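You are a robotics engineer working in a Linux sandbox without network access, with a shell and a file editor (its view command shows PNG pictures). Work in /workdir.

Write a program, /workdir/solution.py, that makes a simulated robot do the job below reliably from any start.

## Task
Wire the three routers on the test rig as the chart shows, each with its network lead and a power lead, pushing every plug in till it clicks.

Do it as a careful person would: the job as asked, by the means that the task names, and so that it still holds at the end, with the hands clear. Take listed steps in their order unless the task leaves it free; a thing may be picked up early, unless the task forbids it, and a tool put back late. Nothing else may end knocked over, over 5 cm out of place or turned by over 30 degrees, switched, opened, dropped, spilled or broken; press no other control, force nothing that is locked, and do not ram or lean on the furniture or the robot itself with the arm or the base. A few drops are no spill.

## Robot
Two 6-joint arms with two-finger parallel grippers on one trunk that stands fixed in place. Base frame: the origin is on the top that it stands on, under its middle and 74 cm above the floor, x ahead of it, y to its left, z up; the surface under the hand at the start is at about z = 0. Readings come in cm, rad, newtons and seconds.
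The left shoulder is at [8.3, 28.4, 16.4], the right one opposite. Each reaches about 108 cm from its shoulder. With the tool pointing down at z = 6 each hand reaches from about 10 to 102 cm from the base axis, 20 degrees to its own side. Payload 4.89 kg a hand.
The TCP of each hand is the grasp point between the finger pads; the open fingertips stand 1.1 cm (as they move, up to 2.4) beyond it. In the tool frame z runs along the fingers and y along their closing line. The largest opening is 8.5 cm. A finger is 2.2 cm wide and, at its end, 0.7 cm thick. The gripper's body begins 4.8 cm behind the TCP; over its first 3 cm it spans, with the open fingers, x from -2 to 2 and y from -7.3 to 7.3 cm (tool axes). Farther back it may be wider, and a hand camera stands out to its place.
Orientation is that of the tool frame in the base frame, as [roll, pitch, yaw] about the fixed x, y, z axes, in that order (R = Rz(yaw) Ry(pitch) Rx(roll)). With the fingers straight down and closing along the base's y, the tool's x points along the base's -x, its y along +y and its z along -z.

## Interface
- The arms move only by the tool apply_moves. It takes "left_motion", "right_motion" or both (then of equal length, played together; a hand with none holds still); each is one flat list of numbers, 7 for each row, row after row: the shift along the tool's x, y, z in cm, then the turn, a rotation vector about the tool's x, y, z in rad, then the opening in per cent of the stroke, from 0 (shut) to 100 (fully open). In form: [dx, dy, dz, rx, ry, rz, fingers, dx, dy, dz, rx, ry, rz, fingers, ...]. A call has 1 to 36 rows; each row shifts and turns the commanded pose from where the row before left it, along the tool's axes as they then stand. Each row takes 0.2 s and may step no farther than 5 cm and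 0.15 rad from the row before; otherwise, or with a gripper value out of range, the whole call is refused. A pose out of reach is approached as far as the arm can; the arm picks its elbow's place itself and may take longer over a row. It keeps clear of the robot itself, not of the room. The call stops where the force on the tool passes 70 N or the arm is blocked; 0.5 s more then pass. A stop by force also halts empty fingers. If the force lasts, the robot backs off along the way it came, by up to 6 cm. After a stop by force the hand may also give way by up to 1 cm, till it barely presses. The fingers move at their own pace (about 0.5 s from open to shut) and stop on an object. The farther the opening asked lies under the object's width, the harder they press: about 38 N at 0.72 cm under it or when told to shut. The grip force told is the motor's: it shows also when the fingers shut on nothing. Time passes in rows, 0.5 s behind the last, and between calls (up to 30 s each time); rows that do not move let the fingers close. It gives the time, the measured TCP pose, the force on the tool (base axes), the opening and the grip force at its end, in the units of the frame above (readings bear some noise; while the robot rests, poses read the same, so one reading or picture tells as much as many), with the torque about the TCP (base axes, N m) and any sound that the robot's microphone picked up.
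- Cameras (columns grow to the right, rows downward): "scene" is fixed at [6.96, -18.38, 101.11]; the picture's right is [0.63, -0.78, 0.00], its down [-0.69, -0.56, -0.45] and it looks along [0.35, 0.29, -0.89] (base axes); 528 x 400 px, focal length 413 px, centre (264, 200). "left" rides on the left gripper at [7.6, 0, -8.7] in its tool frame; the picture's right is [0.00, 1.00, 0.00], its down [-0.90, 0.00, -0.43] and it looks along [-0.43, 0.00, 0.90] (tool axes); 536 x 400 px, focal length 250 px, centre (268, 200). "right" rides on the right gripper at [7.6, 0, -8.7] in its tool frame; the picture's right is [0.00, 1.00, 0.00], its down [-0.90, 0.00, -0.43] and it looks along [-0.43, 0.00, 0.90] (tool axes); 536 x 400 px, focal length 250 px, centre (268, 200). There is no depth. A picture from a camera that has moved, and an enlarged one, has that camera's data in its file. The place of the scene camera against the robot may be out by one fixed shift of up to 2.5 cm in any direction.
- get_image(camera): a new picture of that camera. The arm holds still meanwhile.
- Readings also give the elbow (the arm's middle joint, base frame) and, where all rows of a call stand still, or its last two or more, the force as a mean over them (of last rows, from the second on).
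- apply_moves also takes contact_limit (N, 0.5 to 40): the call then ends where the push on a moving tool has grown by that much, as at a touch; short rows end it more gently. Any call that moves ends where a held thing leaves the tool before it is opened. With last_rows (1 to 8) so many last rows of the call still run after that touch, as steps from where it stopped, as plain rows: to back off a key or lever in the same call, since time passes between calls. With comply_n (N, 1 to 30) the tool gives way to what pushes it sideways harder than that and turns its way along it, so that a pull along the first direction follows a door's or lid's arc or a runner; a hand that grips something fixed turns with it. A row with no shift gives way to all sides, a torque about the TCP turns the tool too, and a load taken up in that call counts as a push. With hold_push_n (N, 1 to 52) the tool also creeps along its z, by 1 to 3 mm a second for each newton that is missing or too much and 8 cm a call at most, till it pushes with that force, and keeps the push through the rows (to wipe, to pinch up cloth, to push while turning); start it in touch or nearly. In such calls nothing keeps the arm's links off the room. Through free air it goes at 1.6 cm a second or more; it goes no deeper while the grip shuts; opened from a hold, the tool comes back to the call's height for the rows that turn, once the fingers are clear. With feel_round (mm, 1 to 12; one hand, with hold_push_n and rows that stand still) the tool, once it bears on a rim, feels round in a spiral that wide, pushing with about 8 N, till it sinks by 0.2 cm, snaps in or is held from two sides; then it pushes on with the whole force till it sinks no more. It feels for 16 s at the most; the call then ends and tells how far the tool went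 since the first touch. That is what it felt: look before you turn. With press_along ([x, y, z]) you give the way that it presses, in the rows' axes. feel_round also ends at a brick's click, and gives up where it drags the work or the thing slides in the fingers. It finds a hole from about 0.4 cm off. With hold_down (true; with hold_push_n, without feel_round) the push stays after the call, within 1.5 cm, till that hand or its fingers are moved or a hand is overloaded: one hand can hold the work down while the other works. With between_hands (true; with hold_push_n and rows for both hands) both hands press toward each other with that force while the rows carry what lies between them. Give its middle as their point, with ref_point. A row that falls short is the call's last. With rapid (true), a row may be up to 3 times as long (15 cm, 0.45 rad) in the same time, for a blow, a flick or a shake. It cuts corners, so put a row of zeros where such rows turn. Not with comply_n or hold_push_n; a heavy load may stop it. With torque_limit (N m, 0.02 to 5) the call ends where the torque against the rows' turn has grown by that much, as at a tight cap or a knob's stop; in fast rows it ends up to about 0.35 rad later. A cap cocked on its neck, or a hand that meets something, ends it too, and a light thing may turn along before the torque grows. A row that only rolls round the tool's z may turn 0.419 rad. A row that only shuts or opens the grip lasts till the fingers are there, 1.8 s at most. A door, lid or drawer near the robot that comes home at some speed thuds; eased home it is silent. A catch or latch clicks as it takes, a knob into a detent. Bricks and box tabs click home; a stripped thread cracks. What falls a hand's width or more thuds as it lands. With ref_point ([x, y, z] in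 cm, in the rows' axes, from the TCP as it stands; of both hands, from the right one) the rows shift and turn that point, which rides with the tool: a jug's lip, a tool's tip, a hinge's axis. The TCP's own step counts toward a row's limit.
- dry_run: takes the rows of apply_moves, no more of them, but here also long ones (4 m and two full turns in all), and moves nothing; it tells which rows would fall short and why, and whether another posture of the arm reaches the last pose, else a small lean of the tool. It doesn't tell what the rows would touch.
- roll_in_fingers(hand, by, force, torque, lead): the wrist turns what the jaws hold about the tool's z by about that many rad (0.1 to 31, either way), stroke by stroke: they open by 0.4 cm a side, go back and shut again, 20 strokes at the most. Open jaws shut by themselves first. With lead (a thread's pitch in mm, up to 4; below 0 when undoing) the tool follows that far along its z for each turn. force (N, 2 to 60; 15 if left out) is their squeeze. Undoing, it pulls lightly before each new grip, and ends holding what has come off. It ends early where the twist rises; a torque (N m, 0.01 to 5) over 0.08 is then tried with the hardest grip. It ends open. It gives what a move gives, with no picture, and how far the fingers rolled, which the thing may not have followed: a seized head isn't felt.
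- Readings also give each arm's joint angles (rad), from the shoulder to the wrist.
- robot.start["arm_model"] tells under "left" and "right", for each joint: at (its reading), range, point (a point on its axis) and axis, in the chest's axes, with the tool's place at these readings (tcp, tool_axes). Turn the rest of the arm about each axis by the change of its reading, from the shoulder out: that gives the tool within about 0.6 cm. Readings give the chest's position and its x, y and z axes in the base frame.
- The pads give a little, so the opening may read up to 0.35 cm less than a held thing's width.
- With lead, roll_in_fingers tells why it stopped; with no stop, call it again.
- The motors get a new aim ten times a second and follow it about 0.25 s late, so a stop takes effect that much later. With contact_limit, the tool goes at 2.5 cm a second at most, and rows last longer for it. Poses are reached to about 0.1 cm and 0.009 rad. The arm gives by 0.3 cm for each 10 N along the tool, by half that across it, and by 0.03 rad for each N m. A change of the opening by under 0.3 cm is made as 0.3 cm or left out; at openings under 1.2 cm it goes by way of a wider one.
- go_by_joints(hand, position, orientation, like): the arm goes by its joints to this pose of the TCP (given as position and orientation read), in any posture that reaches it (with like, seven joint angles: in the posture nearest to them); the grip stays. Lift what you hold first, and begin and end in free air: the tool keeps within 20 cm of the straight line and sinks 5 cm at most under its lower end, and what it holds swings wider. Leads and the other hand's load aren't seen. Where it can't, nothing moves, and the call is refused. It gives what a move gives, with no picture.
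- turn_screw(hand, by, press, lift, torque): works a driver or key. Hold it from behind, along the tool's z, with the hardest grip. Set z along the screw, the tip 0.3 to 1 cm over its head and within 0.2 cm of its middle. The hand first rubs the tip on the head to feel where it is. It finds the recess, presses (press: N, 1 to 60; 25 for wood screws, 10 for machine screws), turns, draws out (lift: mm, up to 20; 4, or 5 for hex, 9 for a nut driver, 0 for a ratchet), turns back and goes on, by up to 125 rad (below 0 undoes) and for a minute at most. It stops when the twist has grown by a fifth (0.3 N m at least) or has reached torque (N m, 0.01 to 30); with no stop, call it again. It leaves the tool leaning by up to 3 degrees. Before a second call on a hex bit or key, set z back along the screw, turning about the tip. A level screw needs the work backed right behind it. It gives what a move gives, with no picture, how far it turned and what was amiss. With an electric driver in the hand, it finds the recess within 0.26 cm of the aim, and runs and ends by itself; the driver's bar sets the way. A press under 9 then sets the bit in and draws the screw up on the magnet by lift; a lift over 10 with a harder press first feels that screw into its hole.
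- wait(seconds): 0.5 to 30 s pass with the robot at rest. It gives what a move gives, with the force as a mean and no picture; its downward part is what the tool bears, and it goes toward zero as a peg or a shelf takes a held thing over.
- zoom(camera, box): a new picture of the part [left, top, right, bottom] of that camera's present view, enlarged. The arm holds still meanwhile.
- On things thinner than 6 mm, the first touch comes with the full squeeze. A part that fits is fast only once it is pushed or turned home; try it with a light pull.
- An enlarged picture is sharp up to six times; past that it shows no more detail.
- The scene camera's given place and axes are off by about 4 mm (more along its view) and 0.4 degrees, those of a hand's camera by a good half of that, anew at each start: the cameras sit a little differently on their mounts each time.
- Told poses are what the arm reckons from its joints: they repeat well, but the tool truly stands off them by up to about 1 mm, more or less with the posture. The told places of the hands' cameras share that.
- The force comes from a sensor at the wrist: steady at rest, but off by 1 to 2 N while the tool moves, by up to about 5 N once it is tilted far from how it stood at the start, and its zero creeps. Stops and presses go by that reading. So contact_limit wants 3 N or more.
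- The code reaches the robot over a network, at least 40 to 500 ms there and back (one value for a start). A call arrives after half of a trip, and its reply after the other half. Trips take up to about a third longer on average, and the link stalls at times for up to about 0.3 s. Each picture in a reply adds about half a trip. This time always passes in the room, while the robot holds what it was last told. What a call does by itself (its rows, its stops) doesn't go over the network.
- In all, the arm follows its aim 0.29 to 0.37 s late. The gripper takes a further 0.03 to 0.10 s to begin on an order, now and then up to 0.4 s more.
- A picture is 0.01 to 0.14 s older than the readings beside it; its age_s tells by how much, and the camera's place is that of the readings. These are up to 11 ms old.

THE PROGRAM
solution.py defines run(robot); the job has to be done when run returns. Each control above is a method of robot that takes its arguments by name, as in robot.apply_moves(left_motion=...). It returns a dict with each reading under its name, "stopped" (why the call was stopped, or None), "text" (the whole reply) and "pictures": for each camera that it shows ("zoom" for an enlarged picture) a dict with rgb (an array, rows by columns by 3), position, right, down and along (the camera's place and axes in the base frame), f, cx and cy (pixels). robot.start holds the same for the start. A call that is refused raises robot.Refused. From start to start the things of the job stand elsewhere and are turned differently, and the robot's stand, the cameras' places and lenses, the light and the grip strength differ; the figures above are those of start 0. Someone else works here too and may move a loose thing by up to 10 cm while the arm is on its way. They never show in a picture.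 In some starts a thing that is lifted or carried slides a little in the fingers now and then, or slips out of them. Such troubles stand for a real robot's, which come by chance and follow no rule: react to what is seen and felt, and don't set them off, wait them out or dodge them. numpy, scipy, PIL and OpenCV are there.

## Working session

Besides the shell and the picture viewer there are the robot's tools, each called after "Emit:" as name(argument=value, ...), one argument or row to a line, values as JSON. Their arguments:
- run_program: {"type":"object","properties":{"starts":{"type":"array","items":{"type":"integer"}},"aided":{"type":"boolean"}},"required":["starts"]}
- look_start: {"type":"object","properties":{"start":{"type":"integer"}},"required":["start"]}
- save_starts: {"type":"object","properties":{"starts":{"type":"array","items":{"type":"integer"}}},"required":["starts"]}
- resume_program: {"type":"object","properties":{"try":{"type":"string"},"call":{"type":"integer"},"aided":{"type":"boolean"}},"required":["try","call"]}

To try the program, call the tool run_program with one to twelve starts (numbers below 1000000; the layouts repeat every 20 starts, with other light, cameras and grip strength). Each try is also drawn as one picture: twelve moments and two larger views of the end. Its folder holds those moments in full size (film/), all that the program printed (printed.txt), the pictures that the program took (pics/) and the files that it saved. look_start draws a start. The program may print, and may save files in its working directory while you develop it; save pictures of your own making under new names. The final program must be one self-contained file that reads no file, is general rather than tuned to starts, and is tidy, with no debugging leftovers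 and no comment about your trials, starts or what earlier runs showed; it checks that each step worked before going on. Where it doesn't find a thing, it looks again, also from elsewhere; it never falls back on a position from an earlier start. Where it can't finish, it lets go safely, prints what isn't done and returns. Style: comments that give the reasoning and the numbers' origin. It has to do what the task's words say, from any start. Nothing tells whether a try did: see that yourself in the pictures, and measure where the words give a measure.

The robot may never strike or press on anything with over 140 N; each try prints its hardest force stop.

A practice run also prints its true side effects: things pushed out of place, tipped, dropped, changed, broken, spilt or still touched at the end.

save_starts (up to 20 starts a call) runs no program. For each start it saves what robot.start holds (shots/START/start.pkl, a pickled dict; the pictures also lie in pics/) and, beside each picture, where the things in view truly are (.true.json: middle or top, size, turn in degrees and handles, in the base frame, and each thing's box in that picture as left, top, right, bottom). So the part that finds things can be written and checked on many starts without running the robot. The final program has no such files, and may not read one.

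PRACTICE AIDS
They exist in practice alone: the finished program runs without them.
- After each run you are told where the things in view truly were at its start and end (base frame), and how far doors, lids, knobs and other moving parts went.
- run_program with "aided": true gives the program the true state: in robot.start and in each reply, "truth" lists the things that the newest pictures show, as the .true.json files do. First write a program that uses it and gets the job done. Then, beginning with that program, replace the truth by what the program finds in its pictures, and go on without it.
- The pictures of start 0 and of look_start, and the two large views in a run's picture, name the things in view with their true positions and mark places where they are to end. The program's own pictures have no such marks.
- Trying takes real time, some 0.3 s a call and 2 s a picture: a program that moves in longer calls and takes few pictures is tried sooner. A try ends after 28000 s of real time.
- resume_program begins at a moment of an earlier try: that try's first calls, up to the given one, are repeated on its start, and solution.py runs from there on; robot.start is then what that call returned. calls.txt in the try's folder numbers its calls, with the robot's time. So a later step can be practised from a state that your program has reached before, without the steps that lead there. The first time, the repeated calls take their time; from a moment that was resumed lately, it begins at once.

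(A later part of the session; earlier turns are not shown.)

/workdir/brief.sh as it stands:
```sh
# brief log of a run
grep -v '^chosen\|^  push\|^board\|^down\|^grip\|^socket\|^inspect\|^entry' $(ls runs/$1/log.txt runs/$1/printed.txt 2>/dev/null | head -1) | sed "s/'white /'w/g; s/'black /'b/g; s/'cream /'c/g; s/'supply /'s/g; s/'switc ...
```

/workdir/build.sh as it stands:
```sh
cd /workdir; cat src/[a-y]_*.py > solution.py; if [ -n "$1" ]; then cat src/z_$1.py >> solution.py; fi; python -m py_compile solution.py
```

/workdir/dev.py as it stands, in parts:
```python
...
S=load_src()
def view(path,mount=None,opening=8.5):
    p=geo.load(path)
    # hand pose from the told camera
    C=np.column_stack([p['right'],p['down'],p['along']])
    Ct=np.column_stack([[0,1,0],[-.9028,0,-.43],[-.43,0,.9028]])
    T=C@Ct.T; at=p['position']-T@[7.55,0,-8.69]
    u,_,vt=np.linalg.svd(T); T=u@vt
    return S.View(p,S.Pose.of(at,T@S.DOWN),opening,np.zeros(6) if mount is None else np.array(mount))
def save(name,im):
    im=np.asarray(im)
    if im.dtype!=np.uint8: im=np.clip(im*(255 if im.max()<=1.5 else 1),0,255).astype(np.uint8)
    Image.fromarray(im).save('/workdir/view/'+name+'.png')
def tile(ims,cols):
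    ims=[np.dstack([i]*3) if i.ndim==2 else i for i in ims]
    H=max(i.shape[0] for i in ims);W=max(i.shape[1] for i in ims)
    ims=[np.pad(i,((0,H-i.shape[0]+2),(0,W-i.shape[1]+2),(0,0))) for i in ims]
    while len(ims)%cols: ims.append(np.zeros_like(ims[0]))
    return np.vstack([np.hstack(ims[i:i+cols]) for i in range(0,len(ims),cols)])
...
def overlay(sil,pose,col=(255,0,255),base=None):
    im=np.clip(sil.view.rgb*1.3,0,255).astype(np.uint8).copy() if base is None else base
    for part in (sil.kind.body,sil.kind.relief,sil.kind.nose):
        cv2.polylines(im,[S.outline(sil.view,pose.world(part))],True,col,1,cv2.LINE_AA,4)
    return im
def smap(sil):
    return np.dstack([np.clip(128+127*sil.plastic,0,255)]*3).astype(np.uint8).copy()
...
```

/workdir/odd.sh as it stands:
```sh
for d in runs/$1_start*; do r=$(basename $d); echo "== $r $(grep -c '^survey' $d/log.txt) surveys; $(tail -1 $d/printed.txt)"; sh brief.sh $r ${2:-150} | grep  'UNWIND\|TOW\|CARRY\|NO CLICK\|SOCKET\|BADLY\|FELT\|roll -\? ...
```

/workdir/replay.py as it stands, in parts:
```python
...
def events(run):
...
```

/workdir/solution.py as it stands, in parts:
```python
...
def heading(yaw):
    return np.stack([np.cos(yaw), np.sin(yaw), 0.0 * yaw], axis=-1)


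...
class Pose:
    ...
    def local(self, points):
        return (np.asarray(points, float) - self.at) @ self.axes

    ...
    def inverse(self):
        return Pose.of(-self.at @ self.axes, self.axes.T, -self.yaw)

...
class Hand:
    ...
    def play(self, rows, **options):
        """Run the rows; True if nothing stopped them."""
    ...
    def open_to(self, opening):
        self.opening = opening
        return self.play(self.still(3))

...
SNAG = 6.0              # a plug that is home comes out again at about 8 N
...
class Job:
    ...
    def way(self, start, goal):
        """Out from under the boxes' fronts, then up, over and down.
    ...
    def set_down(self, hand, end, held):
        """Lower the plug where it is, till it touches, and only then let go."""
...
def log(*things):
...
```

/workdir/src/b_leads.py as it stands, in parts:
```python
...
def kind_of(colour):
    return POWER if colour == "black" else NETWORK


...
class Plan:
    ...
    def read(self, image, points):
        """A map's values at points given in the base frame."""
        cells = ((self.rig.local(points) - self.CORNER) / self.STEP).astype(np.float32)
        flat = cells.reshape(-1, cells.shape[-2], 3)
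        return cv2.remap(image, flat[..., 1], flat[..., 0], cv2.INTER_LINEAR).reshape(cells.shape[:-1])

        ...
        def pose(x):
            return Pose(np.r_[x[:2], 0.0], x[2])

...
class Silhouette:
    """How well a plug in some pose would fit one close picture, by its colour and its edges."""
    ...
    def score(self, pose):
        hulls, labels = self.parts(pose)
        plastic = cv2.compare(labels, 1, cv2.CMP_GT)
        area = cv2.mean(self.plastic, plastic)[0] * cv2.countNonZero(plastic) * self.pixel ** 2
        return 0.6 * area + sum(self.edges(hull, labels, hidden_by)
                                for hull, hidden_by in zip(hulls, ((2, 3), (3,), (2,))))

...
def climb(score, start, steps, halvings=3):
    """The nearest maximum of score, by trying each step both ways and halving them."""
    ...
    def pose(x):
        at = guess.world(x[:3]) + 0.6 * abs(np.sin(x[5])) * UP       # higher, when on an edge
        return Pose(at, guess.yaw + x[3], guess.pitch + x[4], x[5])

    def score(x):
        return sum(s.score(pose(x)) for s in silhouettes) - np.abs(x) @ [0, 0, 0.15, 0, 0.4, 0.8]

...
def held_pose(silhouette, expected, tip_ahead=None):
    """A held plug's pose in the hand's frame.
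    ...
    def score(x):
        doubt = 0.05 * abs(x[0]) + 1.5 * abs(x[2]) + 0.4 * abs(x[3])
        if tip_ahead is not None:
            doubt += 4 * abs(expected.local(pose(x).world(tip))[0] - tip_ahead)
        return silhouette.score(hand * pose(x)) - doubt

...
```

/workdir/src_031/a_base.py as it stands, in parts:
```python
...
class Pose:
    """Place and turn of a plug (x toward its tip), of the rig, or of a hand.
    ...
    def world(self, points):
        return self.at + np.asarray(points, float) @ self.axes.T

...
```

View /workdir/view/out.png

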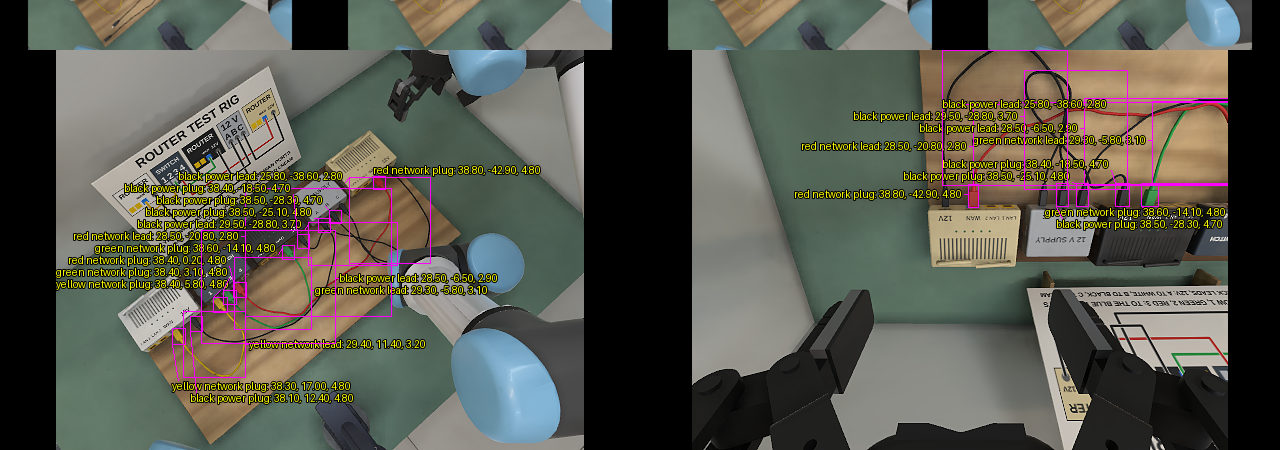

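```bash
cd /workdir && sh odd.sh 032 130 | grep -v '^close.*roll -\?0.0' | cut -c1-150 | head -50
```

```text
== 032_start101 16 surveys; All twelve plugs are home.
== 032_start103 17 surveys; All twelve plugs are home.
close supply C right 0.00 [19.48 6.01 2.00] 1.57 -> [19.48 5.93 2.31] 1.57 0.18 roll -0.55 score 11.59 8.83 0.93
   raw held -0.20 0.06 -0.01 -0.21
== 032_start105 15 surveys; All twelve plugs are home.
== 032_start106 15 surveys; All twelve plugs are home.
== 032_start107 13 surveys; All twelve plugs are home.
== 032_start108 15 surveys; All twelve plugs are home.
== 032_start109 13 surveys; All twelve plugs are home.
== 032_start113 24 surveys; All twelve plugs are home.
close supply C right 0.00 [24.57 -10.40 2.00] 1.83 -> [24.67 -10.18 2.21] 1.83 0.00 roll 0.35 score 6.40 6.67 0.66
close supply C right 0.00 [24.56 -10.38 2.00] 1.83 -> [24.65 -10.12 2.21] 1.83 0.00 roll 0.35 score 6.42 5.85 0.66
TOW supply C right [-10.66 -10.80 3.80] -0.97 -> [-6.39 -25.18 3.80] -1.27
close supply C right 0.00 [36.68 -36.70 2.00] 0.26 -> [36.42 -36.72 1.96] 0.20 0.00 roll -0.10 score 10.10 6.77 0.91
inspect supply B -0.70 -2.89 -3.05 0.01
== 032_start117 19 surveys; All twelve plugs are home.
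BADLY held or stopped None
BADLY held or stopped None
   raw held 0.06 -0.07 0.00 0.35
   raw held -0.11 -0.13 -0.04 0.58
== 032_start118 14 surveys; All twelve plugs are home.
== 032_start119 17 surveys; All twelve plugs are home.
== 032_start120 13 surveys; All twelve plugs are home.
```

```bash
cd /workdir && sh brief.sh 032_start117 150 | grep -n -B5 -A3 BADLY | cut -c1-150; python - <<'EOF'
from replay import *
ev=[e for e in events('032_start117') if e['t']=='held']
ims=[]
for e in ev:
    if abs(e['raw'][3])>.1 or e['name']=='cream WAN':
        im=np.array(Image.open(e['file']).convert('RGB')); ims.append(cv2.resize(im,None,fx=.7,fy=.7)); print(e['name'],e['raw'],e['lean'],e['file'])
save('out',tile(ims,4))
EOF
```

```text
13-   raw held [-0.04 -0.02 -0.05 -0.02]
14-PLUGGED switch 1 1.26 [-0.90 -0.40 -3.80]
15-survey switch 2 0 0 {sw2:(-9.7,11.3,90),sw3:(-18.5,26.6,95),bWAN:(-9.5,-25.7,-90),cWAN:(-12.9,-32.0,-95),w12V:(-16.1,30.9,90),sA:(-15.9,-21.2,-90),
16-close switch 2 left 0.00 [30.26 7.10 2.00] 1.57 -> [30.26 7.33 1.96] 1.57 0.00 roll 0.00 score 14.79 8.78 0.96
17-   raw held [0.06 -0.07 0.00 0.35]
18:BADLY held or stopped None
19-lay down at [-11.00 16.00 2.00] -0.00 0.16
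20-survey switch 2 1 0 {sw2:(-11.3,17.5,30),sw3:(-18.5,26.6,95),bWAN:(-9.8,-13.9,-60),cWAN:(-13.0,-32.0,-95),w12V:(-16.1,30.9,90),sA:(-15.9,-21.2,-90)
21-close switch 2 left 0.00 [28.63 13.24 2.00] 0.52 -> [28.76 13.31 1.96] 0.49 0.00 roll 0.00 score 12.90 7.03 0.98
--
30-   raw held [0.01 0.00 0.00 0.05]
31-PLUGGED switch 3 1.12 [-1.40 0.20 -0.50]
32-survey black WAN 0 0 {bWAN:(-10.1,-13.2,-70),cWAN:(-12.2,-29.3,-80),w12V:(-15.5,31.1,85),sA:(-16.1,-21.2,-90),sB:(-19.2,-31.3,-90),c12V:(-22.2,-24.
33-close black WAN right 0.00 [29.84 -17.39 2.00] -1.22 -> [29.71 -17.60 1.93] -1.28 0.00 roll 0.00 score 14.44 8.66 0.98
34-   raw held [-0.11 -0.13 -0.04 0.58]
35:BADLY held or stopped None
36-lay down at [-8.50 -1.00 2.00] -0.00 0.09
37-survey black WAN 1 0 {bWAN:(-9.8,-4.5,-30),cWAN:(-12.2,-29.3,-80),w12V:(-15.5,30.9,85),sA:(-16.1,-21.2,-90),sB:(-19.2,-31.3,-90),c12V:(-22.2,-24.2,
38-close black WAN right 0.00 [30.16 -8.72 2.00] -0.52 -> [30.12 -8.70 2.11] -0.54 0.00 roll 0.00 score 14.16 8.11 0.97
switch 2 [ 0.06 -0.07  0.    0.35] 0.0 runs/032_start117/pics/166_zoom.png
black WAN [-0.11 -0.13 -0.04  0.58] 0.0 runs/032_start117/pics/291_zoom.png
cream WAN [-0.11 -0.08  0.02  0.02] 0.0 runs/032_start117/pics/384_zoom.png
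```

View /workdir/view/out.png

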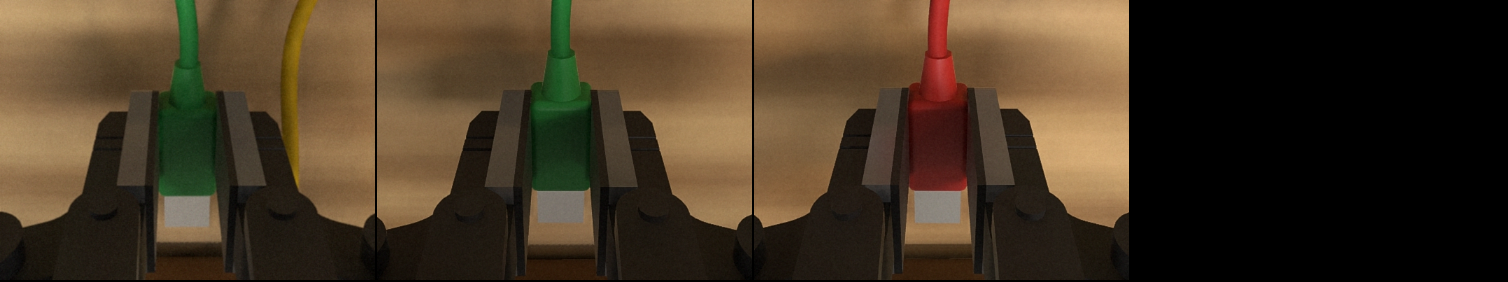

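```bash
cd /workdir && cat t7.py | head -30; python - <<'EOF'
from replay import *
S.log=lambda *a:print(*a)
ev=[e for e in events('032_start117') if e['t']=='held' and e['col']=='green']
ims=[]
for e in ev:
    v=view(e['file'],e['mount'],1.45); near=v.hand_pose*e['exp']
    sil=S.Silhouette(v,e['rig'],e['col'],near,dimmest=0.8)
    h=S.held_pose(sil,e['exp'])
    lv,top=S.climb(lambda x:sil.score(v.hand_pose*S.Pose(e['exp'].world([x[0],x[1],0]),0,e['exp'].pitch)),np.zeros(2),np.diag([.2,.1]))
    print('level',lv,top,'best',sil.score(v.hand_pose*h))
    im=overlay(sil,v.hand_pose*h); im=overlay(sil,v.hand_pose*S.Pose(e['exp'].world([*lv,0]),0,e['exp'].pitch),(0,255,255),im)
    ims+= [im[:,150:390],smap(sil)[:,150:390]]
save('out',tile(ims,8))
EOF
```

```text
from replay import *
S.log=lambda *a:None
ims=[]
for run in sys.argv[1:]:
    for e in events(run):
        if e['t']=='held' and e['col']=='black':
            v=view(e['file'],e['mount'],1.2); near=v.hand_pose*e['exp']
            s=S.Silhouette(v,e['rig'],'black',near,0.8); h=S.held_pose(s,e['exp'])
            print(run,e['name'],e['lean'],e['raw'],e['exp'].local(h.at),round(h.pitch-e['exp'].pitch,2),round(s.score(v.hand_pose*h)-s.score(near),2),e.get('entry'),e['res'])
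            if abs(e['raw'][2])>0.25 or len(ims)<4:
                ims+=[crop(overlay(s,near,(0,255,0),overlay(s,v.hand_pose*h)),s,near,150),crop(smap(s),s,near,150)]
save('a',tile(ims[:18],6))
   raw held [ 0.05 -0.02 -0.02  0.04]
level [ 0.05 -0.04] 4.5391665937627135 best 4.4321845465455585
   raw held [ 0.   -0.02  0.   -0.04]
level [-0.03  0.  ] 4.459533265639379 best 4.423645933781367
   raw held [-0.07 -0.04 -0.    0.02]
level [-0.03 -0.05] 4.706930702366829 best 4.573265895833897
   raw held [-0.1  -0.06 -0.02 -0.01]
level [-0.12 -0.06] 4.525821960314985 best 4.542015757278563
```

View /workdir/view/out.png

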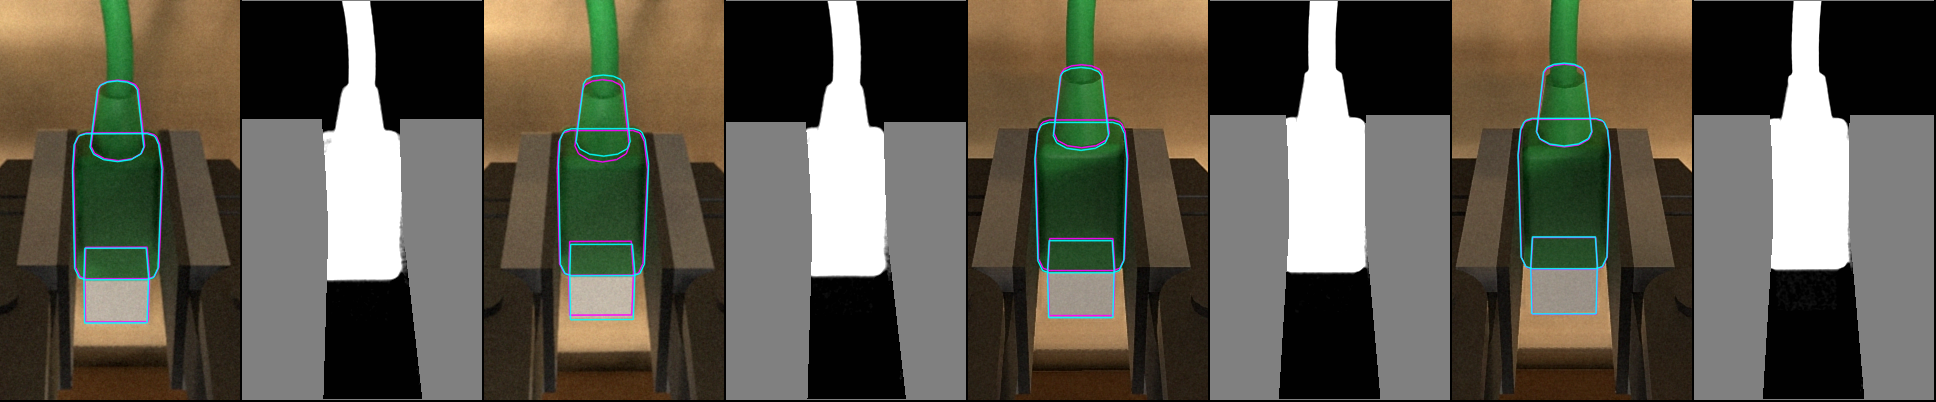

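```bash
cd /workdir && cat > t17.py <<'EOF'
from replay import *
from multiprocessing import Pool
import os
S.log=lambda *a:None
PS=(-.45,-.3,-.15,0,.15,.3,.45,.6)
def one(e):
    v=view(e['file'],e['mount'],S.kind_of(e['col']).width-0.05); exp=e['exp']; near=v.hand_pose*exp
    sil=S.Silhouette(v,e['rig'],e['col'],near,dimmest=0.8); row=[]
    for p in PS:
        f=lambda x:sil.score(v.hand_pose*S.Pose(exp.world(x),0,exp.pitch+p))-0.05*abs(x[0])-1.5*abs(x[2])
        row.append(S.climb(f,max(([x,0,0] for x in np.arange(-.6,.7,.1)),key=f),np.diag([.2,.1,.2]))[1])
    return (e['run'],e['name'],e['col'],e['raw'][3],np.array(row)-row[3])
if __name__=='__main__':
    ev=[e for p in sys.argv[1:] for d in sorted(glob.glob(f'runs/{p}_start*')) for e in events(os.path.basename(d)) if e['t']=='held']
    with Pool(2) as P: R=P.map(one,ev)
    print(PS)
    for c in S.COLOURS:
        A=np.array([r[4] for r in R if r[2]==c]); print(c,len(A),'median',np.median(A,0),'max',A.max(0))
    for r in R:
        if abs(r[3])>.12 or r[4].max()>0.12: print(r[0],r[1],r[3],r[4])
EOF
time OMP_NUM_THREADS=1 python t17.py 032 031 | head -40
```

```text
(-0.45, -0.3, -0.15, 0, 0.15, 0.3, 0.45, 0.6)
yellow 44 median [-2.08 -1.59 -0.79  0.   -0.62 -0.61 -0.43 -0.37] max [-1.33 -1.   -0.31  0.   -0.32 -0.06  0.04 -0.08]
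green 46 median [-2.37 -1.8  -1.01  0.   -0.57 -0.55 -0.34 -0.33] max [-1.89 -1.47 -0.66  0.   -0.36 -0.02  0.03 -0.  ]
red 44 median [-2.27 -1.8  -1.05  0.   -0.53 -0.58 -0.38 -0.36] max [-1.53 -1.14 -0.26  0.    1.43  0.4   0.18  0.06]
black 133 median [-1.66 -1.33 -0.53  0.   -0.42 -0.62 -0.74 -0.58] max [-0.28  0.38  0.57  0.    0.09 -0.28 -0.39 -0.23]
032_start103 supply C -0.21 [-0.28  0.38  0.57  0.   -0.27 -0.43 -0.39 -0.26]
032_start117 switch 2 0.35 [-2.11 -1.51 -0.95  0.   -0.51 -0.02 -0.07 -0.26]
032_start117 black WAN 0.58 [-2.33 -1.79 -1.01  0.   -0.53 -0.55 -0.26 -0.05]
031_start40 switch 3 0.15 [-1.53 -1.42 -0.95  0.    1.43  0.4   0.18  0.06]
031_start47 switch 3 0.02 [-2.13 -1.63 -0.9   0.   -0.34 -0.1   0.18 -0.16]
real	1m4.606s
user	2m3.084s
sys	0m2.762s
```

```bash
cd /workdir && python - <<'EOF'
p='src/b_leads.py'; s=open(p).read()
a="1.5 * abs(x[2]) + 0.4 * abs(x[3])"
assert s.count(a)==1
open(p,'w').write(s.replace(a,"1.5 * abs(x[2]) + 1.2 * abs(x[3])"))
EOF
cat > faults.py <<'EOF'


# ---- throwaway fault injection (development only)
_run = run
def run(robot):
    rng = np.random.default_rng(int(np.asarray(robot.start["pictures"]["left"]["rgb"]).sum()))
    KINDS = FAULTS
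    plan = dict(zip(rng.choice(np.arange(14), len(KINDS), replace=False).tolist(), KINDS))
    log("FAULTPLAN", plan)
    count = [0]
    carry, pick = Job.carry, Job.pick
    state = {}
    def my_pick(self, hand, end, plug, lean):
        kind = plan.get(count[0]); count[0] += 1
        state['kind'] = kind
        held = pick(self, hand, end, plug, lean)
        if held and kind == 'slide':
            e = rng.uniform(-1, 1, 3) * [0.5, 0.3, 0.15]
            log("FAULT slide", end.socket, e)
            held = Pose(held.at + [e[0], 0, e[1]], 0.0, held.pitch + e[2])
        if held and kind == 'rig':
            a = rng.uniform(0, 6.28); d = rng.uniform(2, 7); t = rng.uniform(-.06, .06)
            log("FAULT rig", end.socket, d * heading(a), t)
            moved = self.rig * Pose(d * heading(a), t)
            for e in self.ends:
                if e.seen is not None and e is not end:
                    e.seen = moved * (self.rig.inverse() * e.seen)
            self.rig = moved
        return held
    def my_carry(self, hand, end, held, goal):
        if state.get('kind') == 'drop':
            state['kind'] = None
            rows = hand.rows(self.way(hand.pose, goal))
            hand.play(rows[:int(rng.integers(3, len(rows)))], contact_limit=SNAG)
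            log("FAULT drop", end.socket, self.rig.local(hand.pose.at))
            hand.open_to(end.kind.width + 0.8); hand.open_to(0.0)
            self.tugged = True
            self.set_down(hand, end, held)
            return False
        return carry(self, hand, end, held, goal)
    Job.pick, Job.carry = my_pick, my_carry
    _run(robot)
EOF
sh build.sh; echo "FAULTS=['drop','drop','drop','drop','slide','slide','slide','rig']" >> solution.py; cat faults.py >> solution.py; python -c "import solution"
```

```text
(no output)
```

Emit:
run_program(
  starts=[0,5,8,13],
)

```text
start 0: the program ran to its end; ended at 1351 s after 797 calls; force stops 0; side effects: none; picture: runs/035_start0/film.png
truly, at the start (base frame, cm): yellow network lead middle [38.4, 18.8, 1.7]; yellow network plug middle [38.4, 36.0, 2.0], turned 0.0 degrees; yellow network plug middle [38.4, 1.5, 2.0], turned -180.0 degrees; green network lead middle [35.2, -1.3, 1.7]; green network plug middle [35.2, 17.5, 2.0], turned 0.0 degrees; green network plug middle [35.2, -20.0, 2.0], turned -180.0 degrees; red network lead middle [32.0, 5.7, 1.7]; red network plug middle [32.0, 35.5, 2.0], turned 0.0 degrees; red network plug middle [32.0, -24.0, 2.0], turned -180.0 degrees; black power lead middle [28.7, 10.8, 1.6]; black power plug middle [28.8, 36.8, 2.0], turned 0.0 degrees; black power plug middle [28.8, -15.3, 2.0], turned 180.0 degrees; black power lead middle [25.5, 0.7, 1.6]; black power plug middle [25.6, 26.8, 2.0], turned 0.0 degrees; black power plug middle [25.6, -25.3, 2.0], turned 180.0 degrees; black power lead middle [22.6, 7.8, 1.6]
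truly, at the end (base frame, cm): yellow network lead middle [35.0, 31.2, 3.3]; yellow network plug middle [43.9, 35.6, 4.8], turned -91.0 degrees; yellow network plug middle [43.9, 24.4, 4.8], turned -90.0 degrees; green network lead middle [34.8, 14.2, 3.0]; green network plug middle [43.9, 21.6, 4.8], turned -89.0 degrees; green network plug middle [43.8, 4.6, 4.8], turned -93.0 degrees; red network lead middle [33.0, -2.5, 2.7]; red network plug middle [43.9, 18.8, 4.8], turned -88.0 degrees; red network plug middle [43.8, -24.4, 4.8], turned -93.0 degrees; black power lead middle [34.1, 12.0, 2.8]; black power plug middle [43.7, 31.0, 4.8], turned -89.0 degrees; black power plug middle [43.6, -6.5, 4.8], turned -91.0 degrees; black power lead middle [30.3, -5.3, 2.8]; black power plug middle [43.7, 0.1, 4.8], turned -90.0 degrees; black power plug middle [43.7, -9.8, 4.8], turned -90.0 degrees; black power lead middle [30.4, -21.1, 2.7]
All twelve plugs are home.

start 5: the program ran to its end; ended at 1367 s after 702 calls; force stops 0; side effects: none; picture: runs/035_start5/film.png
truly, at the start (base frame, cm): yellow network lead middle [32.8, 11.1, 1.7]; yellow network plug middle [32.6, 28.3, 2.0], turned 1.0 degrees; yellow network plug middle [33.0, -6.2, 2.0], turned -179.0 degrees; green network lead middle [29.8, -9.0, 1.7]; green network plug middle [29.6, 9.8, 2.0], turned 1.0 degrees; green network plug middle [30.0, -27.7, 2.0], turned -179.0 degrees; red network lead middle [26.5, -2.0, 1.7]; red network plug middle [26.2, 27.8, 2.0], turned 1.0 degrees; red network plug middle [26.9, -31.7, 2.0], turned -179.0 degrees; black power lead middle [23.2, 3.0, 1.6]; black power plug middle [22.9, 29.0, 2.0], turned 1.0 degrees; black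 power plug middle [23.6, -23.1, 2.0], turned -179.0 degrees; black power lead middle [20.1, -7.1, 1.6]; black power plug middle [19.9, 19.0, 2.0], turned 1.0 degrees; black power plug middle [20.5, -33.1, 2.0], turned -179.0 degrees; black power lead middle [17.1, -0.1, 1.6]
truly, at the end (base frame, cm): yellow network lead middle [29.1, 22.6, 3.2]; yellow network plug middle [38.0, 28.0, 4.8], turned -91.0 degrees; yellow network plug middle [38.1, 16.8, 4.8], turned -88.0 degrees; green network lead middle [29.0, 5.4, 3.1]; green network plug middle [38.2, 14.1, 4.8], turned -90.0 degrees; green network plug middle [38.4, -3.1, 4.8], turned -89.0 degrees; red network lead middle [27.6, -10.3, 2.8]; red network plug middle [38.1, 11.2, 4.8], turned -88.0 degrees; red network plug middle [38.7, -32.0, 4.8], turned -92.0 degrees; black power lead middle [28.4, 4.6, 2.9]; black power plug middle [37.9, 23.4, 4.8], turned -88.0 degrees; black power plug middle [38.3, -14.1, 4.8], turned -91.0 degrees; black power lead middle [25.0, -13.0, 2.8]; black power plug middle [38.3, -7.6, 4.8], turned -89.0 degrees; black power plug middle [38.3, -17.4, 4.7], turned -89.0 degrees; black power lead middle [25.3, -28.8, 2.7]
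All twelve plugs are home.

start 8: the program ran to its end; ended at 1360 s after 771 calls; force stops 0; side effects: none; picture: runs/035_start8/film.png
truly, at the start (base frame, cm): yellow network lead middle [38.5, 4.0, 1.7]; yellow network plug middle [38.8, 21.2, 2.0], turned -1.0 degrees; yellow network plug middle [38.1, -13.3, 2.0], turned 179.0 degrees; green network lead middle [34.9, -16.0, 1.7]; green network plug middle [35.2, 2.8, 2.0], turned -1.0 degrees; green network plug middle [34.5, -34.7, 2.0], turned 179.0 degrees; red network lead middle [31.8, -8.9, 1.7]; red network plug middle [32.4, 20.9, 2.0], turned -1.0 degrees; red network plug middle [31.2, -38.6, 2.0], turned 179.0 degrees; black power lead middle [28.6, -3.8, 1.6]; black power plug middle [29.2, 22.2, 2.0], turned -1.0 degrees; black power plug middle [28.2, -29.9, 2.0], turned 179.0 degrees; black power lead middle [25.2, -13.8, 1.6]; black power plug middle [25.8, 12.3, 2.0], turned -1.0 degrees; black power plug middle [24.7, -39.8, 2.0], turned 179.0 degrees; black power lead middle [22.4, -6.7, 1.6]
truly, at the end (base frame, cm): yellow network lead middle [35.1, 15.5, 3.2]; yellow network plug middle [44.1, 20.7, 4.8], turned -94.0 degrees; yellow network plug middle [44.0, 9.5, 4.8], turned -90.0 degrees; green network lead middle [34.6, -1.8, 3.1]; green network plug middle [44.0, 6.8, 4.8], turned -92.0 degrees; green network plug middle [43.6, -10.4, 4.8], turned -91.0 degrees; red network lead middle [32.8, -17.5, 2.8]; red network plug middle [43.9, 3.9, 4.8], turned -89.0 degrees; red network plug middle [43.0, -39.3, 4.8], turned -92.0 degrees; black power lead middle [33.9, -2.4, 2.9]; black power plug middle [44.0, 16.1, 4.8], turned -90.0 degrees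; black power plug middle [43.2, -21.4, 4.8], turned -92.0 degrees; black power lead middle [29.8, -19.7, 2.8]; black power plug middle [43.3, -14.8, 4.8], turned -91.0 degrees; black power plug middle [43.1, -24.6, 4.8], turned -92.0 degrees; black power lead middle [29.6, -35.8, 2.8]
All twelve plugs are home.

start 13: the program ran to its end; ended at 3190 s after 1561 calls; force stops 0; side effects: none; picture: runs/035_start13/film.png
truly, at the start (base frame, cm): yellow network lead middle [33.0, 0.1, 1.7]; yellow network plug middle [32.9, 17.4, 2.0], turned 1.0 degrees; yellow network plug middle [33.2, -17.1, 2.0], turned -179.0 degrees; green network lead middle [30.0, -19.9, 1.7]; green network plug middle [29.8, -1.1, 2.0], turned 1.0 degrees; green network plug middle [30.2, -38.6, 2.0], turned -179.0 degrees; red network lead middle [26.8, -12.9, 1.7]; red network plug middle [26.5, 16.8, 2.0], turned 1.0 degrees; red network plug middle [27.0, -42.7, 2.0], turned -179.0 degrees; black power lead middle [23.4, -7.9, 1.6]; black power plug middle [23.3, 18.1, 2.0], turned 1.0 degrees; black power plug middle [23.7, -34.0, 2.0], turned -179.0 degrees; black power lead middle [20.3, -18.0, 1.6]; black power plug middle [20.1, 8.1, 2.0], turned 1.0 degrees; black power plug middle [20.6, -44.1, 2.0], turned -179.0 degrees; black power lead middle [17.3, -11.0, 1.6]
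truly, at the end (base frame, cm): yellow network lead middle [30.9, 7.8, 3.7]; yellow network plug middle [38.3, 16.9, 4.8], turned -86.0 degrees; yellow network plug middle [38.5, 5.8, 4.8], turned -86.0 degrees; green network lead middle [26.9, -3.3, 2.7]; green network plug middle [27.5, 13.1, 2.1], turned -43.0 degrees; green network plug middle [38.6, -14.0, 4.9], turned -90.0 degrees; red network lead middle [29.6, -18.4, 2.8]; red network plug middle [38.5, 0.3, 4.8], turned -92.0 degrees; red network plug middle [38.8, -42.9, 4.8], turned -93.0 degrees; black power lead middle [28.9, -7.3, 3.0]; black power plug middle [38.2, 12.4, 4.8], turned -89.0 degrees; black power plug middle [38.6, -25.1, 4.8], turned -90.0 degrees; black power lead middle [27.7, -34.4, 3.0]; black power plug middle [38.5, -31.5, 4.8], turned -90.0 degrees; black power plug middle [38.7, -47.5, 4.8], turned -90.0 degrees; black power lead middle [25.4, -21.6, 2.8]
Not plugged in: switch 2
```

```bash
cd /workdir && sh build.sh; for s in 0 5 8; do echo "== $s"; sh brief.sh 035_start$s 90 | grep 'FAULT \|UNWIND\|TOW\|CARRY\|NO CLICK\|SOCKET\|BADLY\|FELT\|WIRING' | cut -c1-60 | tr '\n' ';'; echo; done; echo == 13; sh brief.sh 035_start13 120 | sed 's/{\(.\{0,46\}\).*/{\1/; s/\(close [a-z]* [A-Za-z0-9]* [a-z]* [0-9.]*\).*->/\1/' | grep -n '' | sed -n '1,200p' | grep -i 'switch 2\|FAULT\|NO CLICK\|TOW\|CARRY\|BADLY' | head -60 | cut -c1-130
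```

```text
== 0
FAULT rig switch 1 [4.07 -4.08 0.00] 0.01;BADLY held or stopped stopped in row 1 (left hand):the force;FAULT drop switch 1 [-7.32 18.63 9.24];TOW switch 1 left [-12.59 16.08 3.80] -0.44 -> [-17.12 18.20;FAULT drop switch 1 [-7.33 18.70 9.17];FAULT slide switch 2 [-0.14 0.20 -0.02];FAULT slide switch 3 [-0.24 0.25 -0.02];FAULT drop cream WAN [-7.24 -30.22 11.39];FAULT drop cream WAN [-6.06 -31.30 11.37];FAULT slide white 12V [0.24 0.27 0.02];NO CLICK;TOW switch 1 left [-16.11 19.83 3.80] -1.52 -> [-11.84 36.28;NO CLICK;NO CLICK;NO CLICK;WIRING None;
== 5
FAULT drop white WAN [-6.91 29.67 11.36];FAULT slide switch 2 [-0.10 -0.25 -0.04];FAULT drop black WAN [-9.85 -12.02 11.36];FAULT slide black WAN [-0.18 0.27 -0.11];FAULT slide white 12V [-0.03 0.20 0.12];FAULT rig black 12V [-3.92 3.08 0.00] -0.05;FAULT drop supply B [-19.30 -24.90 11.38];FAULT drop supply B [-7.84 -22.99 11.47];WIRING None;
== 8
FAULT slide white WAN [-0.27 -0.03 -0.10];FAULT drop switch 1 [-7.36 6.72 11.37];FAULT slide switch 1 [0.07 0.11 -0.05];FAULT drop switch 2 [-8.92 11.68 11.44];FAULT drop black WAN [-7.25 -1.16 11.42];FAULT slide white 12V [-0.44 0.16 0.14];FAULT drop white 12V [-6.88 25.19 11.37];FAULT rig supply A [6.80 0.63 0.00] 0.00;CARRY ended stopped in row 15 (right hand):the force on the ;TOW supply A left [-5.27 -12.38 3.80] -0.86 -> [-11.26 -5.66;WIRING None;
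== 13
1:FAULTPLAN {2:drop,10:drop,11:drop,7:drop,3:slide,1:slide,
7:FAULT slide switch 3 [0.38 -0.06 0.07]
12:FAULT slide switch 3 [-0.37 -0.18 0.13]
16:FAULT drop white WAN [-6.60 29.59 11.44]
19:FAULT slide white WAN [-0.40 -0.12 -0.05]
26:survey switch 2 0 0 {sw2:(-9.7,11.5,90),sw3:(-18.9,31.1,95),bWAN:(-
27:close switch 2 left 0.00 [29.89 -1.33 2.00] 1.59 0.00 roll 0.00 score 15.50 9.69 0.96
28:FAULT rig switch 2 [0.41 -5.01 0.00] 0.06
30:PLUGGED switch 2 1.29 [-0.30 -0.30 -3.40]
37:FAULT drop switch 3 [-7.23 15.21 11.34]
38:survey switch 2 1 0 {sw2:(-1.6,9.4,5),sw3:(-5.2,17.0,-20),bWAN:(-11
39:close switch 2 right 0.00 [39.13 -3.47 2.25] 0.09 -0.10 roll 0.00 score 2.17 5.64 0.28
40:survey switch 2 2 1 {sw2:(-1.6,9.5,0),sw3:(-5.2,17.1,-20),bWAN:(-11
41:close switch 2 right 0.00 [38.37 -2.62 4.77] 0.03 0.00 roll -1.00 score 10.47 9.20 0.94
42:survey switch 2 3 3 {sw2:(-1.6,9.5,5),sw3:(-5.2,17.2,-20),bWAN:(-11
43:TOW switch 2 left [-5.94 8.91 3.80] 0.29 -> [-12.67 6.97 3.80] 0.29
45:  towed [6.61 2.06 1.46] 0.24 [-1.00 1.30 -2.10] stopped in row 2 (left hand):the force on the tool changed by as much a
46:survey switch 2 4 0 {sw2:(-1.6,9.2,5),sw3:(-5.2,17.0,-20),bWAN:(-11
47:close switch 2 right 0.00 [38.94 -3.48 2.40] 0.18 0.00 roll -0.10 score 2.18 2.71 0.29
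48:survey switch 2 5 1 {sw2:None,sw3:(-5.2,17.1,-20),bWAN:(-11.4,-17.6
49:TOW switch 2 left [-8.75 7.71 3.80] 0.51 -> [-14.91 4.39 3.80] 0.51
51:  towed [5.77 3.19 2.40] 0.27 [2.40 1.40 -1.80] stopped in row 2 (left hand):the force on the tool changed by as much as
55:TOW switch 3 left [-21.82 15.07 3.80] 1.46 -> [-22.95 6.14 3.80] 1.46
57:  towed [0.05 -0.07 0.54] 0.32 [-0.40 0.50 0.20] None
62:CARRY ended stopped in row 3 (left hand):the force on the tool changed by as much as was asked; the commanded pose now l
69:TOW black WAN right [-11.05 0.71 3.80] 1.45 -> [-12.84 -12.17 3.80] 1.45
71:  towed [1.46 11.16 2.52] 0.27 [3.30 2.80 -0.40] stopped in row 2 (right hand):the force on the tool changed by as much 
74:TOW black WAN right [-9.46 3.97 3.80] 1.01 -> [-15.39 -5.29 3.80] 1.01
76:  towed [5.38 8.56 2.61] 0.27 [1.60 1.40 -0.80] stopped in row 2 (right hand):the force on the tool changed by as much a
79:TOW black WAN right [-10.76 -3.04 3.80] 1.41 -> [-18.68 -7.32 3.80] 0.51
81:  towed [5.90 3.36 2.59] 0.35 [1.70 2.90 -0.10] stopped in row 4 (right hand):the force on the tool changed by as much a
135:survey switch 2 6 0 {sw2:(-10.0,-21.2,-80),bWAN:None}
136:close switch 2 right 0.00 [30.19 -34.16 2.01] -1.37 0.00 roll 0.00 score 8.13 4.83 0.67
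137:CARRY ended stopped in row 9 (right hand):the force on the tool changed by as much as was asked; the commanded pose now 
138:survey switch 2 7 1 {sw2:None,bWAN:(-1.7,12.7,10)}
139:TOW switch 2 right [-11.13 -11.37 3.80] -1.34 -> [-19.61 3.36 3.80] -1.04
141:  towed [8.37 -14.15 2.43] 0.16 [3.10 -1.80 -0.50] stopped in row 2 (right hand):the force on the tool changed by as muc
142:survey switch 2 8 0 {sw2:None,bWAN:None}
143:survey switch 2 9 1 {sw2:None,bWAN:None}
144:survey switch 2 10 0 {sw2:(-1.6,9.2,10),bWAN:None}
145:close switch 2 right 0.00 [38.84 -3.45 2.81] 0.01 0.00 roll 0.00 score 3.40 3.33 0.42
146:survey switch 2 11 1 {sw2:(-1.6,9.5,10),bWAN:(-9.5,-21.4,-75)}
147:close switch 2 right 0.00 [38.37 -3.09 3.78] 0.13 0.00 roll 0.20 score 7.60 2.61 0.69
148:CARRY ended stopped in row 1 (right hand):the force on the tool changed by as much as was asked; the commanded pose now 
154:CARRY ended stopped in row 1 (right hand):the force on the tool changed by as much as was asked; the commanded pose now 
156:TOW black WAN left [-10.12 5.25 3.80] 0.96 -> [-6.12 8.25 3.80] 0.66
158:  towed [0.01 -0.03 0.61] 0.32 [1.00 0.20 -0.30] None
162:TOW black WAN right [-11.20 -7.62 3.80] -1.48 -> [-7.39 8.95 3.80] -1.78
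164:survey switch 2 12 1 {sw2:(-1.6,16.0,45),bWAN:None}
165:close switch 2 left 0.00 [38.10 3.38 2.15] 0.77 -0.10 roll 0.00 score 10.97 7.21 0.87
166:survey switch 2 13 3 {sw2:(-1.9,15.7,40),bWAN:None}
167:TOW switch 2 right [-8.41 6.45 3.80] 1.05 -> [-14.97 -4.78 3.80] 1.05
169:  towed [-0.02 0.08 0.65] 0.35 [3.00 2.80 0.40] None
170:survey switch 2 14 0 {sw2:(-9.4,6.1,45),bWAN:(-8.9,-28.6,-80)}
171:close switch 2 right 0.00 [30.39 -6.69 2.17] 0.76 0.00 roll -0.12 score 13.56 7.47 0.96
173:NO CLICK
175:NO CLICK
177:NO CLICK
179:survey switch 2 15 0 {sw2:(-20.0,17.9,25),bWAN:(-11.0,-11.5,-65)}
180:close switch 2 left 0.00 [19.63 4.96 2.30] 0.44 0.00 roll -0.63 score 13.52 7.99 0.98
```

```bash
cd /workdir && cat runs/03[0-2]_start*/log.txt | grep '^socket' | tr -d '[]' | awk '{x=$4<0?-$4:$4;y=$5<0?-$5:$5; m=x>y?x:y; print m}' | sort -g | awk '{a[NR]=$1} END{print NR,a[int(NR*.5)],a[int(NR*.95)],a[int(NR*.99)],a[NR]}'; grep -v '^  push\|^board\|^down\|^grip\|^chosen\|^inspect' runs/035_start0/log.txt | sed 's/{\(.\{0,40\}\).*/{\1/; s/\(close [a-z]* [A-Za-z0-9]* [a-z]* [0-9.]*\).*->/\1/' | cut -c1-125 | grep -B6 -A4 'NO CLICK' | head -60
```

```text
337 0.04 0.12 0.16 0.18
survey white 12V 0 0 {'switch 1': (-7.9, 13.1, -20), 'white 12
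close white 12V left 0.20 [28.82 36.90 2.00] 1.57 0.00 roll 0.00 score 12.27 8.89 0.93
FAULT slide white 12V [0.24 0.27 0.02]
   raw held [-0.49 0.02 0.00 -0.04]
socket white 12V [0.08 0.04 -0.00]
entry -0.27 [-2.60 -0.50 3.30] [-0.27 0.01 0.08] 1.20
NO CLICK
   raw held [-0.06 0.00 -0.41 0.02]
socket white 12V [0.00 0.00 0.00]
entry 0.58 [-2.30 -0.10 0.20] [0.58 -0.01 -0.11] 1.20
PLUGGED white 12V 1.02 [-1.30 -0.10 -2.80]
--
  towed [-0.04 0.02 0.58] 0.40 [-0.70 0.20 0.50] None
survey switch 1 7 0 {'switch 1': (-20.6, 19.7, -95)}
close switch 1 left 0.00 [24.34 25.50 2.01] -1.61 0.00 roll 0.00 score 14.22 8.48 0.98
   raw held [0.02 -0.01 0.01 0.02]
socket switch 1 [0.04 -0.02 0.00]
entry -0.29 [-2.50 -0.40 1.10] [-0.29 -0.02 -0.09] 1.48
NO CLICK
   raw held [0.45 -0.01 -0.44 0.06]
socket switch 1 [0.05 0.02 0.00]
entry 0.36 [-2.10 -0.20 -0.10] [0.36 0.04 -0.05] 1.48
NO CLICK
   raw held [0.46 -0.00 -0.44 0.08]
socket switch 1 [-0.01 -0.03 0.00]
entry 0.37 [-1.60 -0.20 -0.60] [0.37 0.01 0.00] 1.48
NO CLICK
lay down at [-14.50 22.00 2.00] 0.00 0.30
survey switch 1 8 0 {'switch 1': (-15.0, 21.3, -50)}
close switch 1 left 0.00 [30.17 27.11 2.14] -0.81 0.00 roll 0.00 score 14.93 8.81 0.98
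   raw held [-0.04 0.00 -0.00 0.01]
```

```bash
cd /workdir && grep -v '^board\|^down\|^grip\|^chosen\|^inspect' runs/035_start13/log.txt | sed 's/{\(.\{0,40\}\).*/{\1/; s/\(close [a-z]* [A-Za-z0-9]* [a-z]* [0-9.]*\).*->/\1/' | cut -c1-100 | sed -n '/survey switch 2 14/,$p' | grep -v '^  push\|^socket' | head -48; python - <<'EOF'
from replay import *
P='runs/035_start13/'
Z=sorted(glob.glob(P+'pics/*_zoom.png'),key=lambda f:int(f.split('/')[-1].split('_')[0]))
L=[l for l in open(P+'log.txt')]
k=0; sel=[]; on=False
for l in L:
    if l.startswith('survey switch 2 14'): on=True
    n=2 if l.startswith('close') else 1 if l.startswith(('   raw held','socket','SOCKET','inspect')) else 0
    if on and l.startswith(('close','   raw held')): sel.append(Z[k+n-1])
    k+=n
save('out',tile([cv2.resize(np.array(Image.open(f).convert('RGB'))[40:360,110:430],None,fx=.75,fy=.75) for f in sel[:14]],7))
EOF
```

```text
survey switch 2 14 0 {'switch 2': (-9.4, 6.1, 45), 'black WAN'
close switch 2 right 0.00 [30.39 -6.69 2.17] 0.76 0.00 roll -0.12 score 13.56 7.47 0.96
   raw held [0.00 -0.02 0.00 0.00]
entry -0.43 [-0.80 0.00 0.30] [-0.43 0.06 -0.05] 1.51
NO CLICK
   raw held [0.58 -0.04 -0.67 0.02]
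entry 0.52 [-0.80 -0.30 -0.10] [0.52 0.05 -0.05] 1.51
NO CLICK
   raw held [0.58 -0.06 -0.62 0.04]
entry 0.51 [-0.60 -0.30 0.10] [0.51 0.00 0.07] 1.51
NO CLICK
lay down at [-19.50 16.50 2.00] 0.01 0.50
survey switch 2 15 0 {'switch 2': (-20.0, 17.9, 25), 'black WA
close switch 2 left 0.00 [19.63 4.96 2.30] 0.44 0.00 roll -0.63 score 13.52 7.99 0.98
   raw held [-0.10 0.00 0.00 0.00]
entry -0.39 [-0.80 -0.80 -0.60] [-0.39 -0.05 -0.07] 1.57
NO CLICK
   raw held [0.45 -0.04 -0.60 0.06]
entry 0.45 [-0.30 -0.40 -0.80] [0.45 0.00 -0.07] 1.57
NO CLICK
   raw held [0.44 0.00 -0.54 0.04]
entry 0.48 [-0.60 -0.90 -0.60] [0.48 0.02 -0.01] 1.51
NO CLICK
lay down at [-16.00 14.50 2.00] 0.01 0.32
survey switch 2 16 0 {'switch 2': (-16.5, 15.4, 5), 'black WAN
close switch 2 left 0.00 [23.16 2.45 2.29] 0.09 0.00 roll -0.58 score 13.33 7.35 0.98
   raw held [-0.11 0.04 0.02 0.01]
entry -0.41 [-0.50 -0.30 -0.70] [-0.41 0.01 -0.07] 1.57
NO CLICK
   raw held [0.45 -0.01 -0.61 0.06]
entry 0.49 [-0.10 -0.70 -0.70] [0.49 0.01 -0.03] 1.57
NO CLICK
   raw held [0.44 -0.02 -0.60 0.04]
entry 0.48 [-0.10 -0.40 -1.20] [0.48 -0.04 0.01] 1.51
NO CLICK
lay down at [-16.50 20.00 2.00] 0.01 0.40
survey switch 2 17 0 {'switch 2': (-16.8, 20.7, 20), 'black WA
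close switch 2 left 0.00 [22.78 7.59 2.32] 0.29 0.00 roll -0.73 score 12.99 7.48 0.98
   raw held [-0.10 0.04 0.00 0.00]
entry -0.41 [-0.20 -0.20 -0.70] [-0.41 0.00 -0.05] 1.51
NO CLICK
   raw held [0.46 -0.02 -0.58 0.04]
entry 0.49 [-0.20 0.20 -1.10] [0.49 0.05 -0.05] 1.51
NO CLICK
   raw held [0.45 -0.03 -0.62 0.04]
entry 0.49 [-0.80 -0.50 -1.00] [0.49 0.03 -0.05] 1.51
NO CLICK
lay down at [-16.00 15.00 2.00] 0.01 0.33
```

View /workdir/view/out.png

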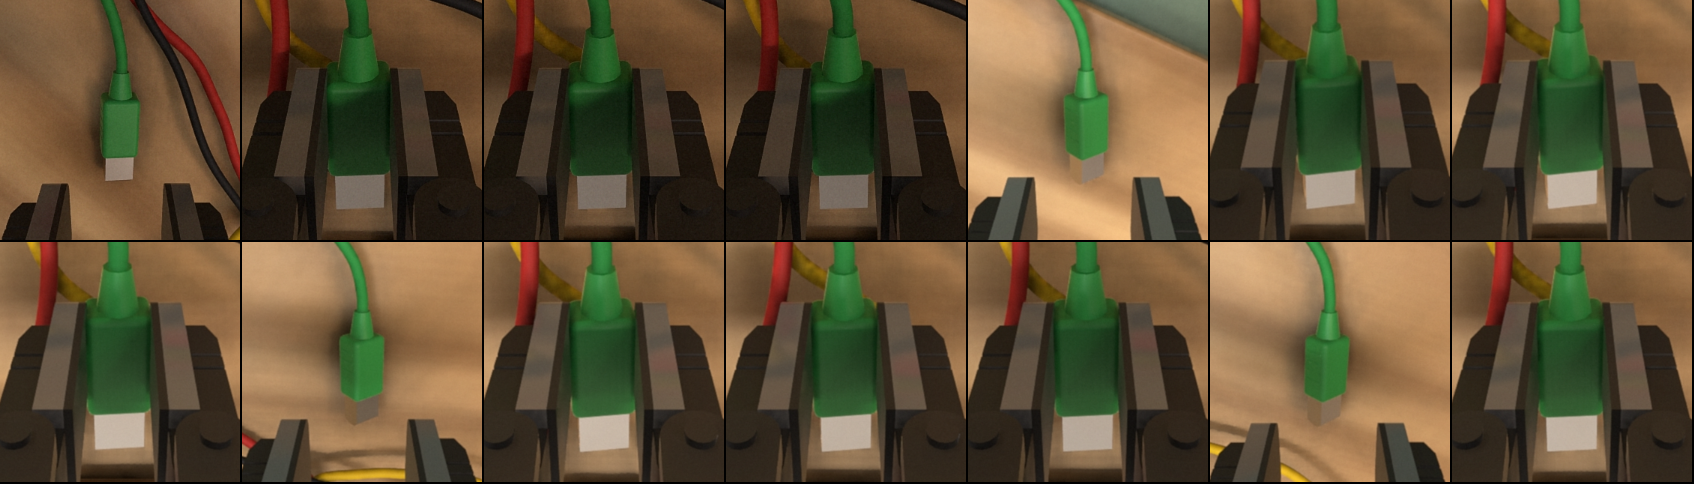

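```bash
cd /workdir && python - <<'EOF'
from replay import *
ims=[]
for run,key,n0 in (('035_start13','survey switch 2 14',2),('035_start0','survey switch 1 7',1),('035_start0','survey switch 1 8',1),('032_start120','survey switch 2 0',1)):
    P=f'runs/{run}/'
    Z=sorted(glob.glob(P+'pics/*_zoom.png'),key=lambda f:int(f.split('/')[-1].split('_')[0]))
    k=0; sel=[]; on=False
    for l in open(P+'log.txt'):
        if l.startswith(key): on=True
        n=2 if l.startswith('close') else 1 if l.startswith(('   raw held','socket','SOCKET','inspect')) else 0
        if on and l.startswith('close') and not sel: sel+=[Z[k]]
        elif on and l.startswith(('socket','SOCKET')) : sel.append(Z[k])
        k+=n
    ims+=[np.array(Image.open(f).convert('RGB')) for f in sel[:2]]
ims=[cv2.resize(np.clip(i*1.4,0,255).astype(np.uint8)[:,68:468],None,fx=.95,fy=.95) for i in ims]
save('out',tile(ims[0::2]+ims[1::2],4))
EOF
```

```text
(no output)
```

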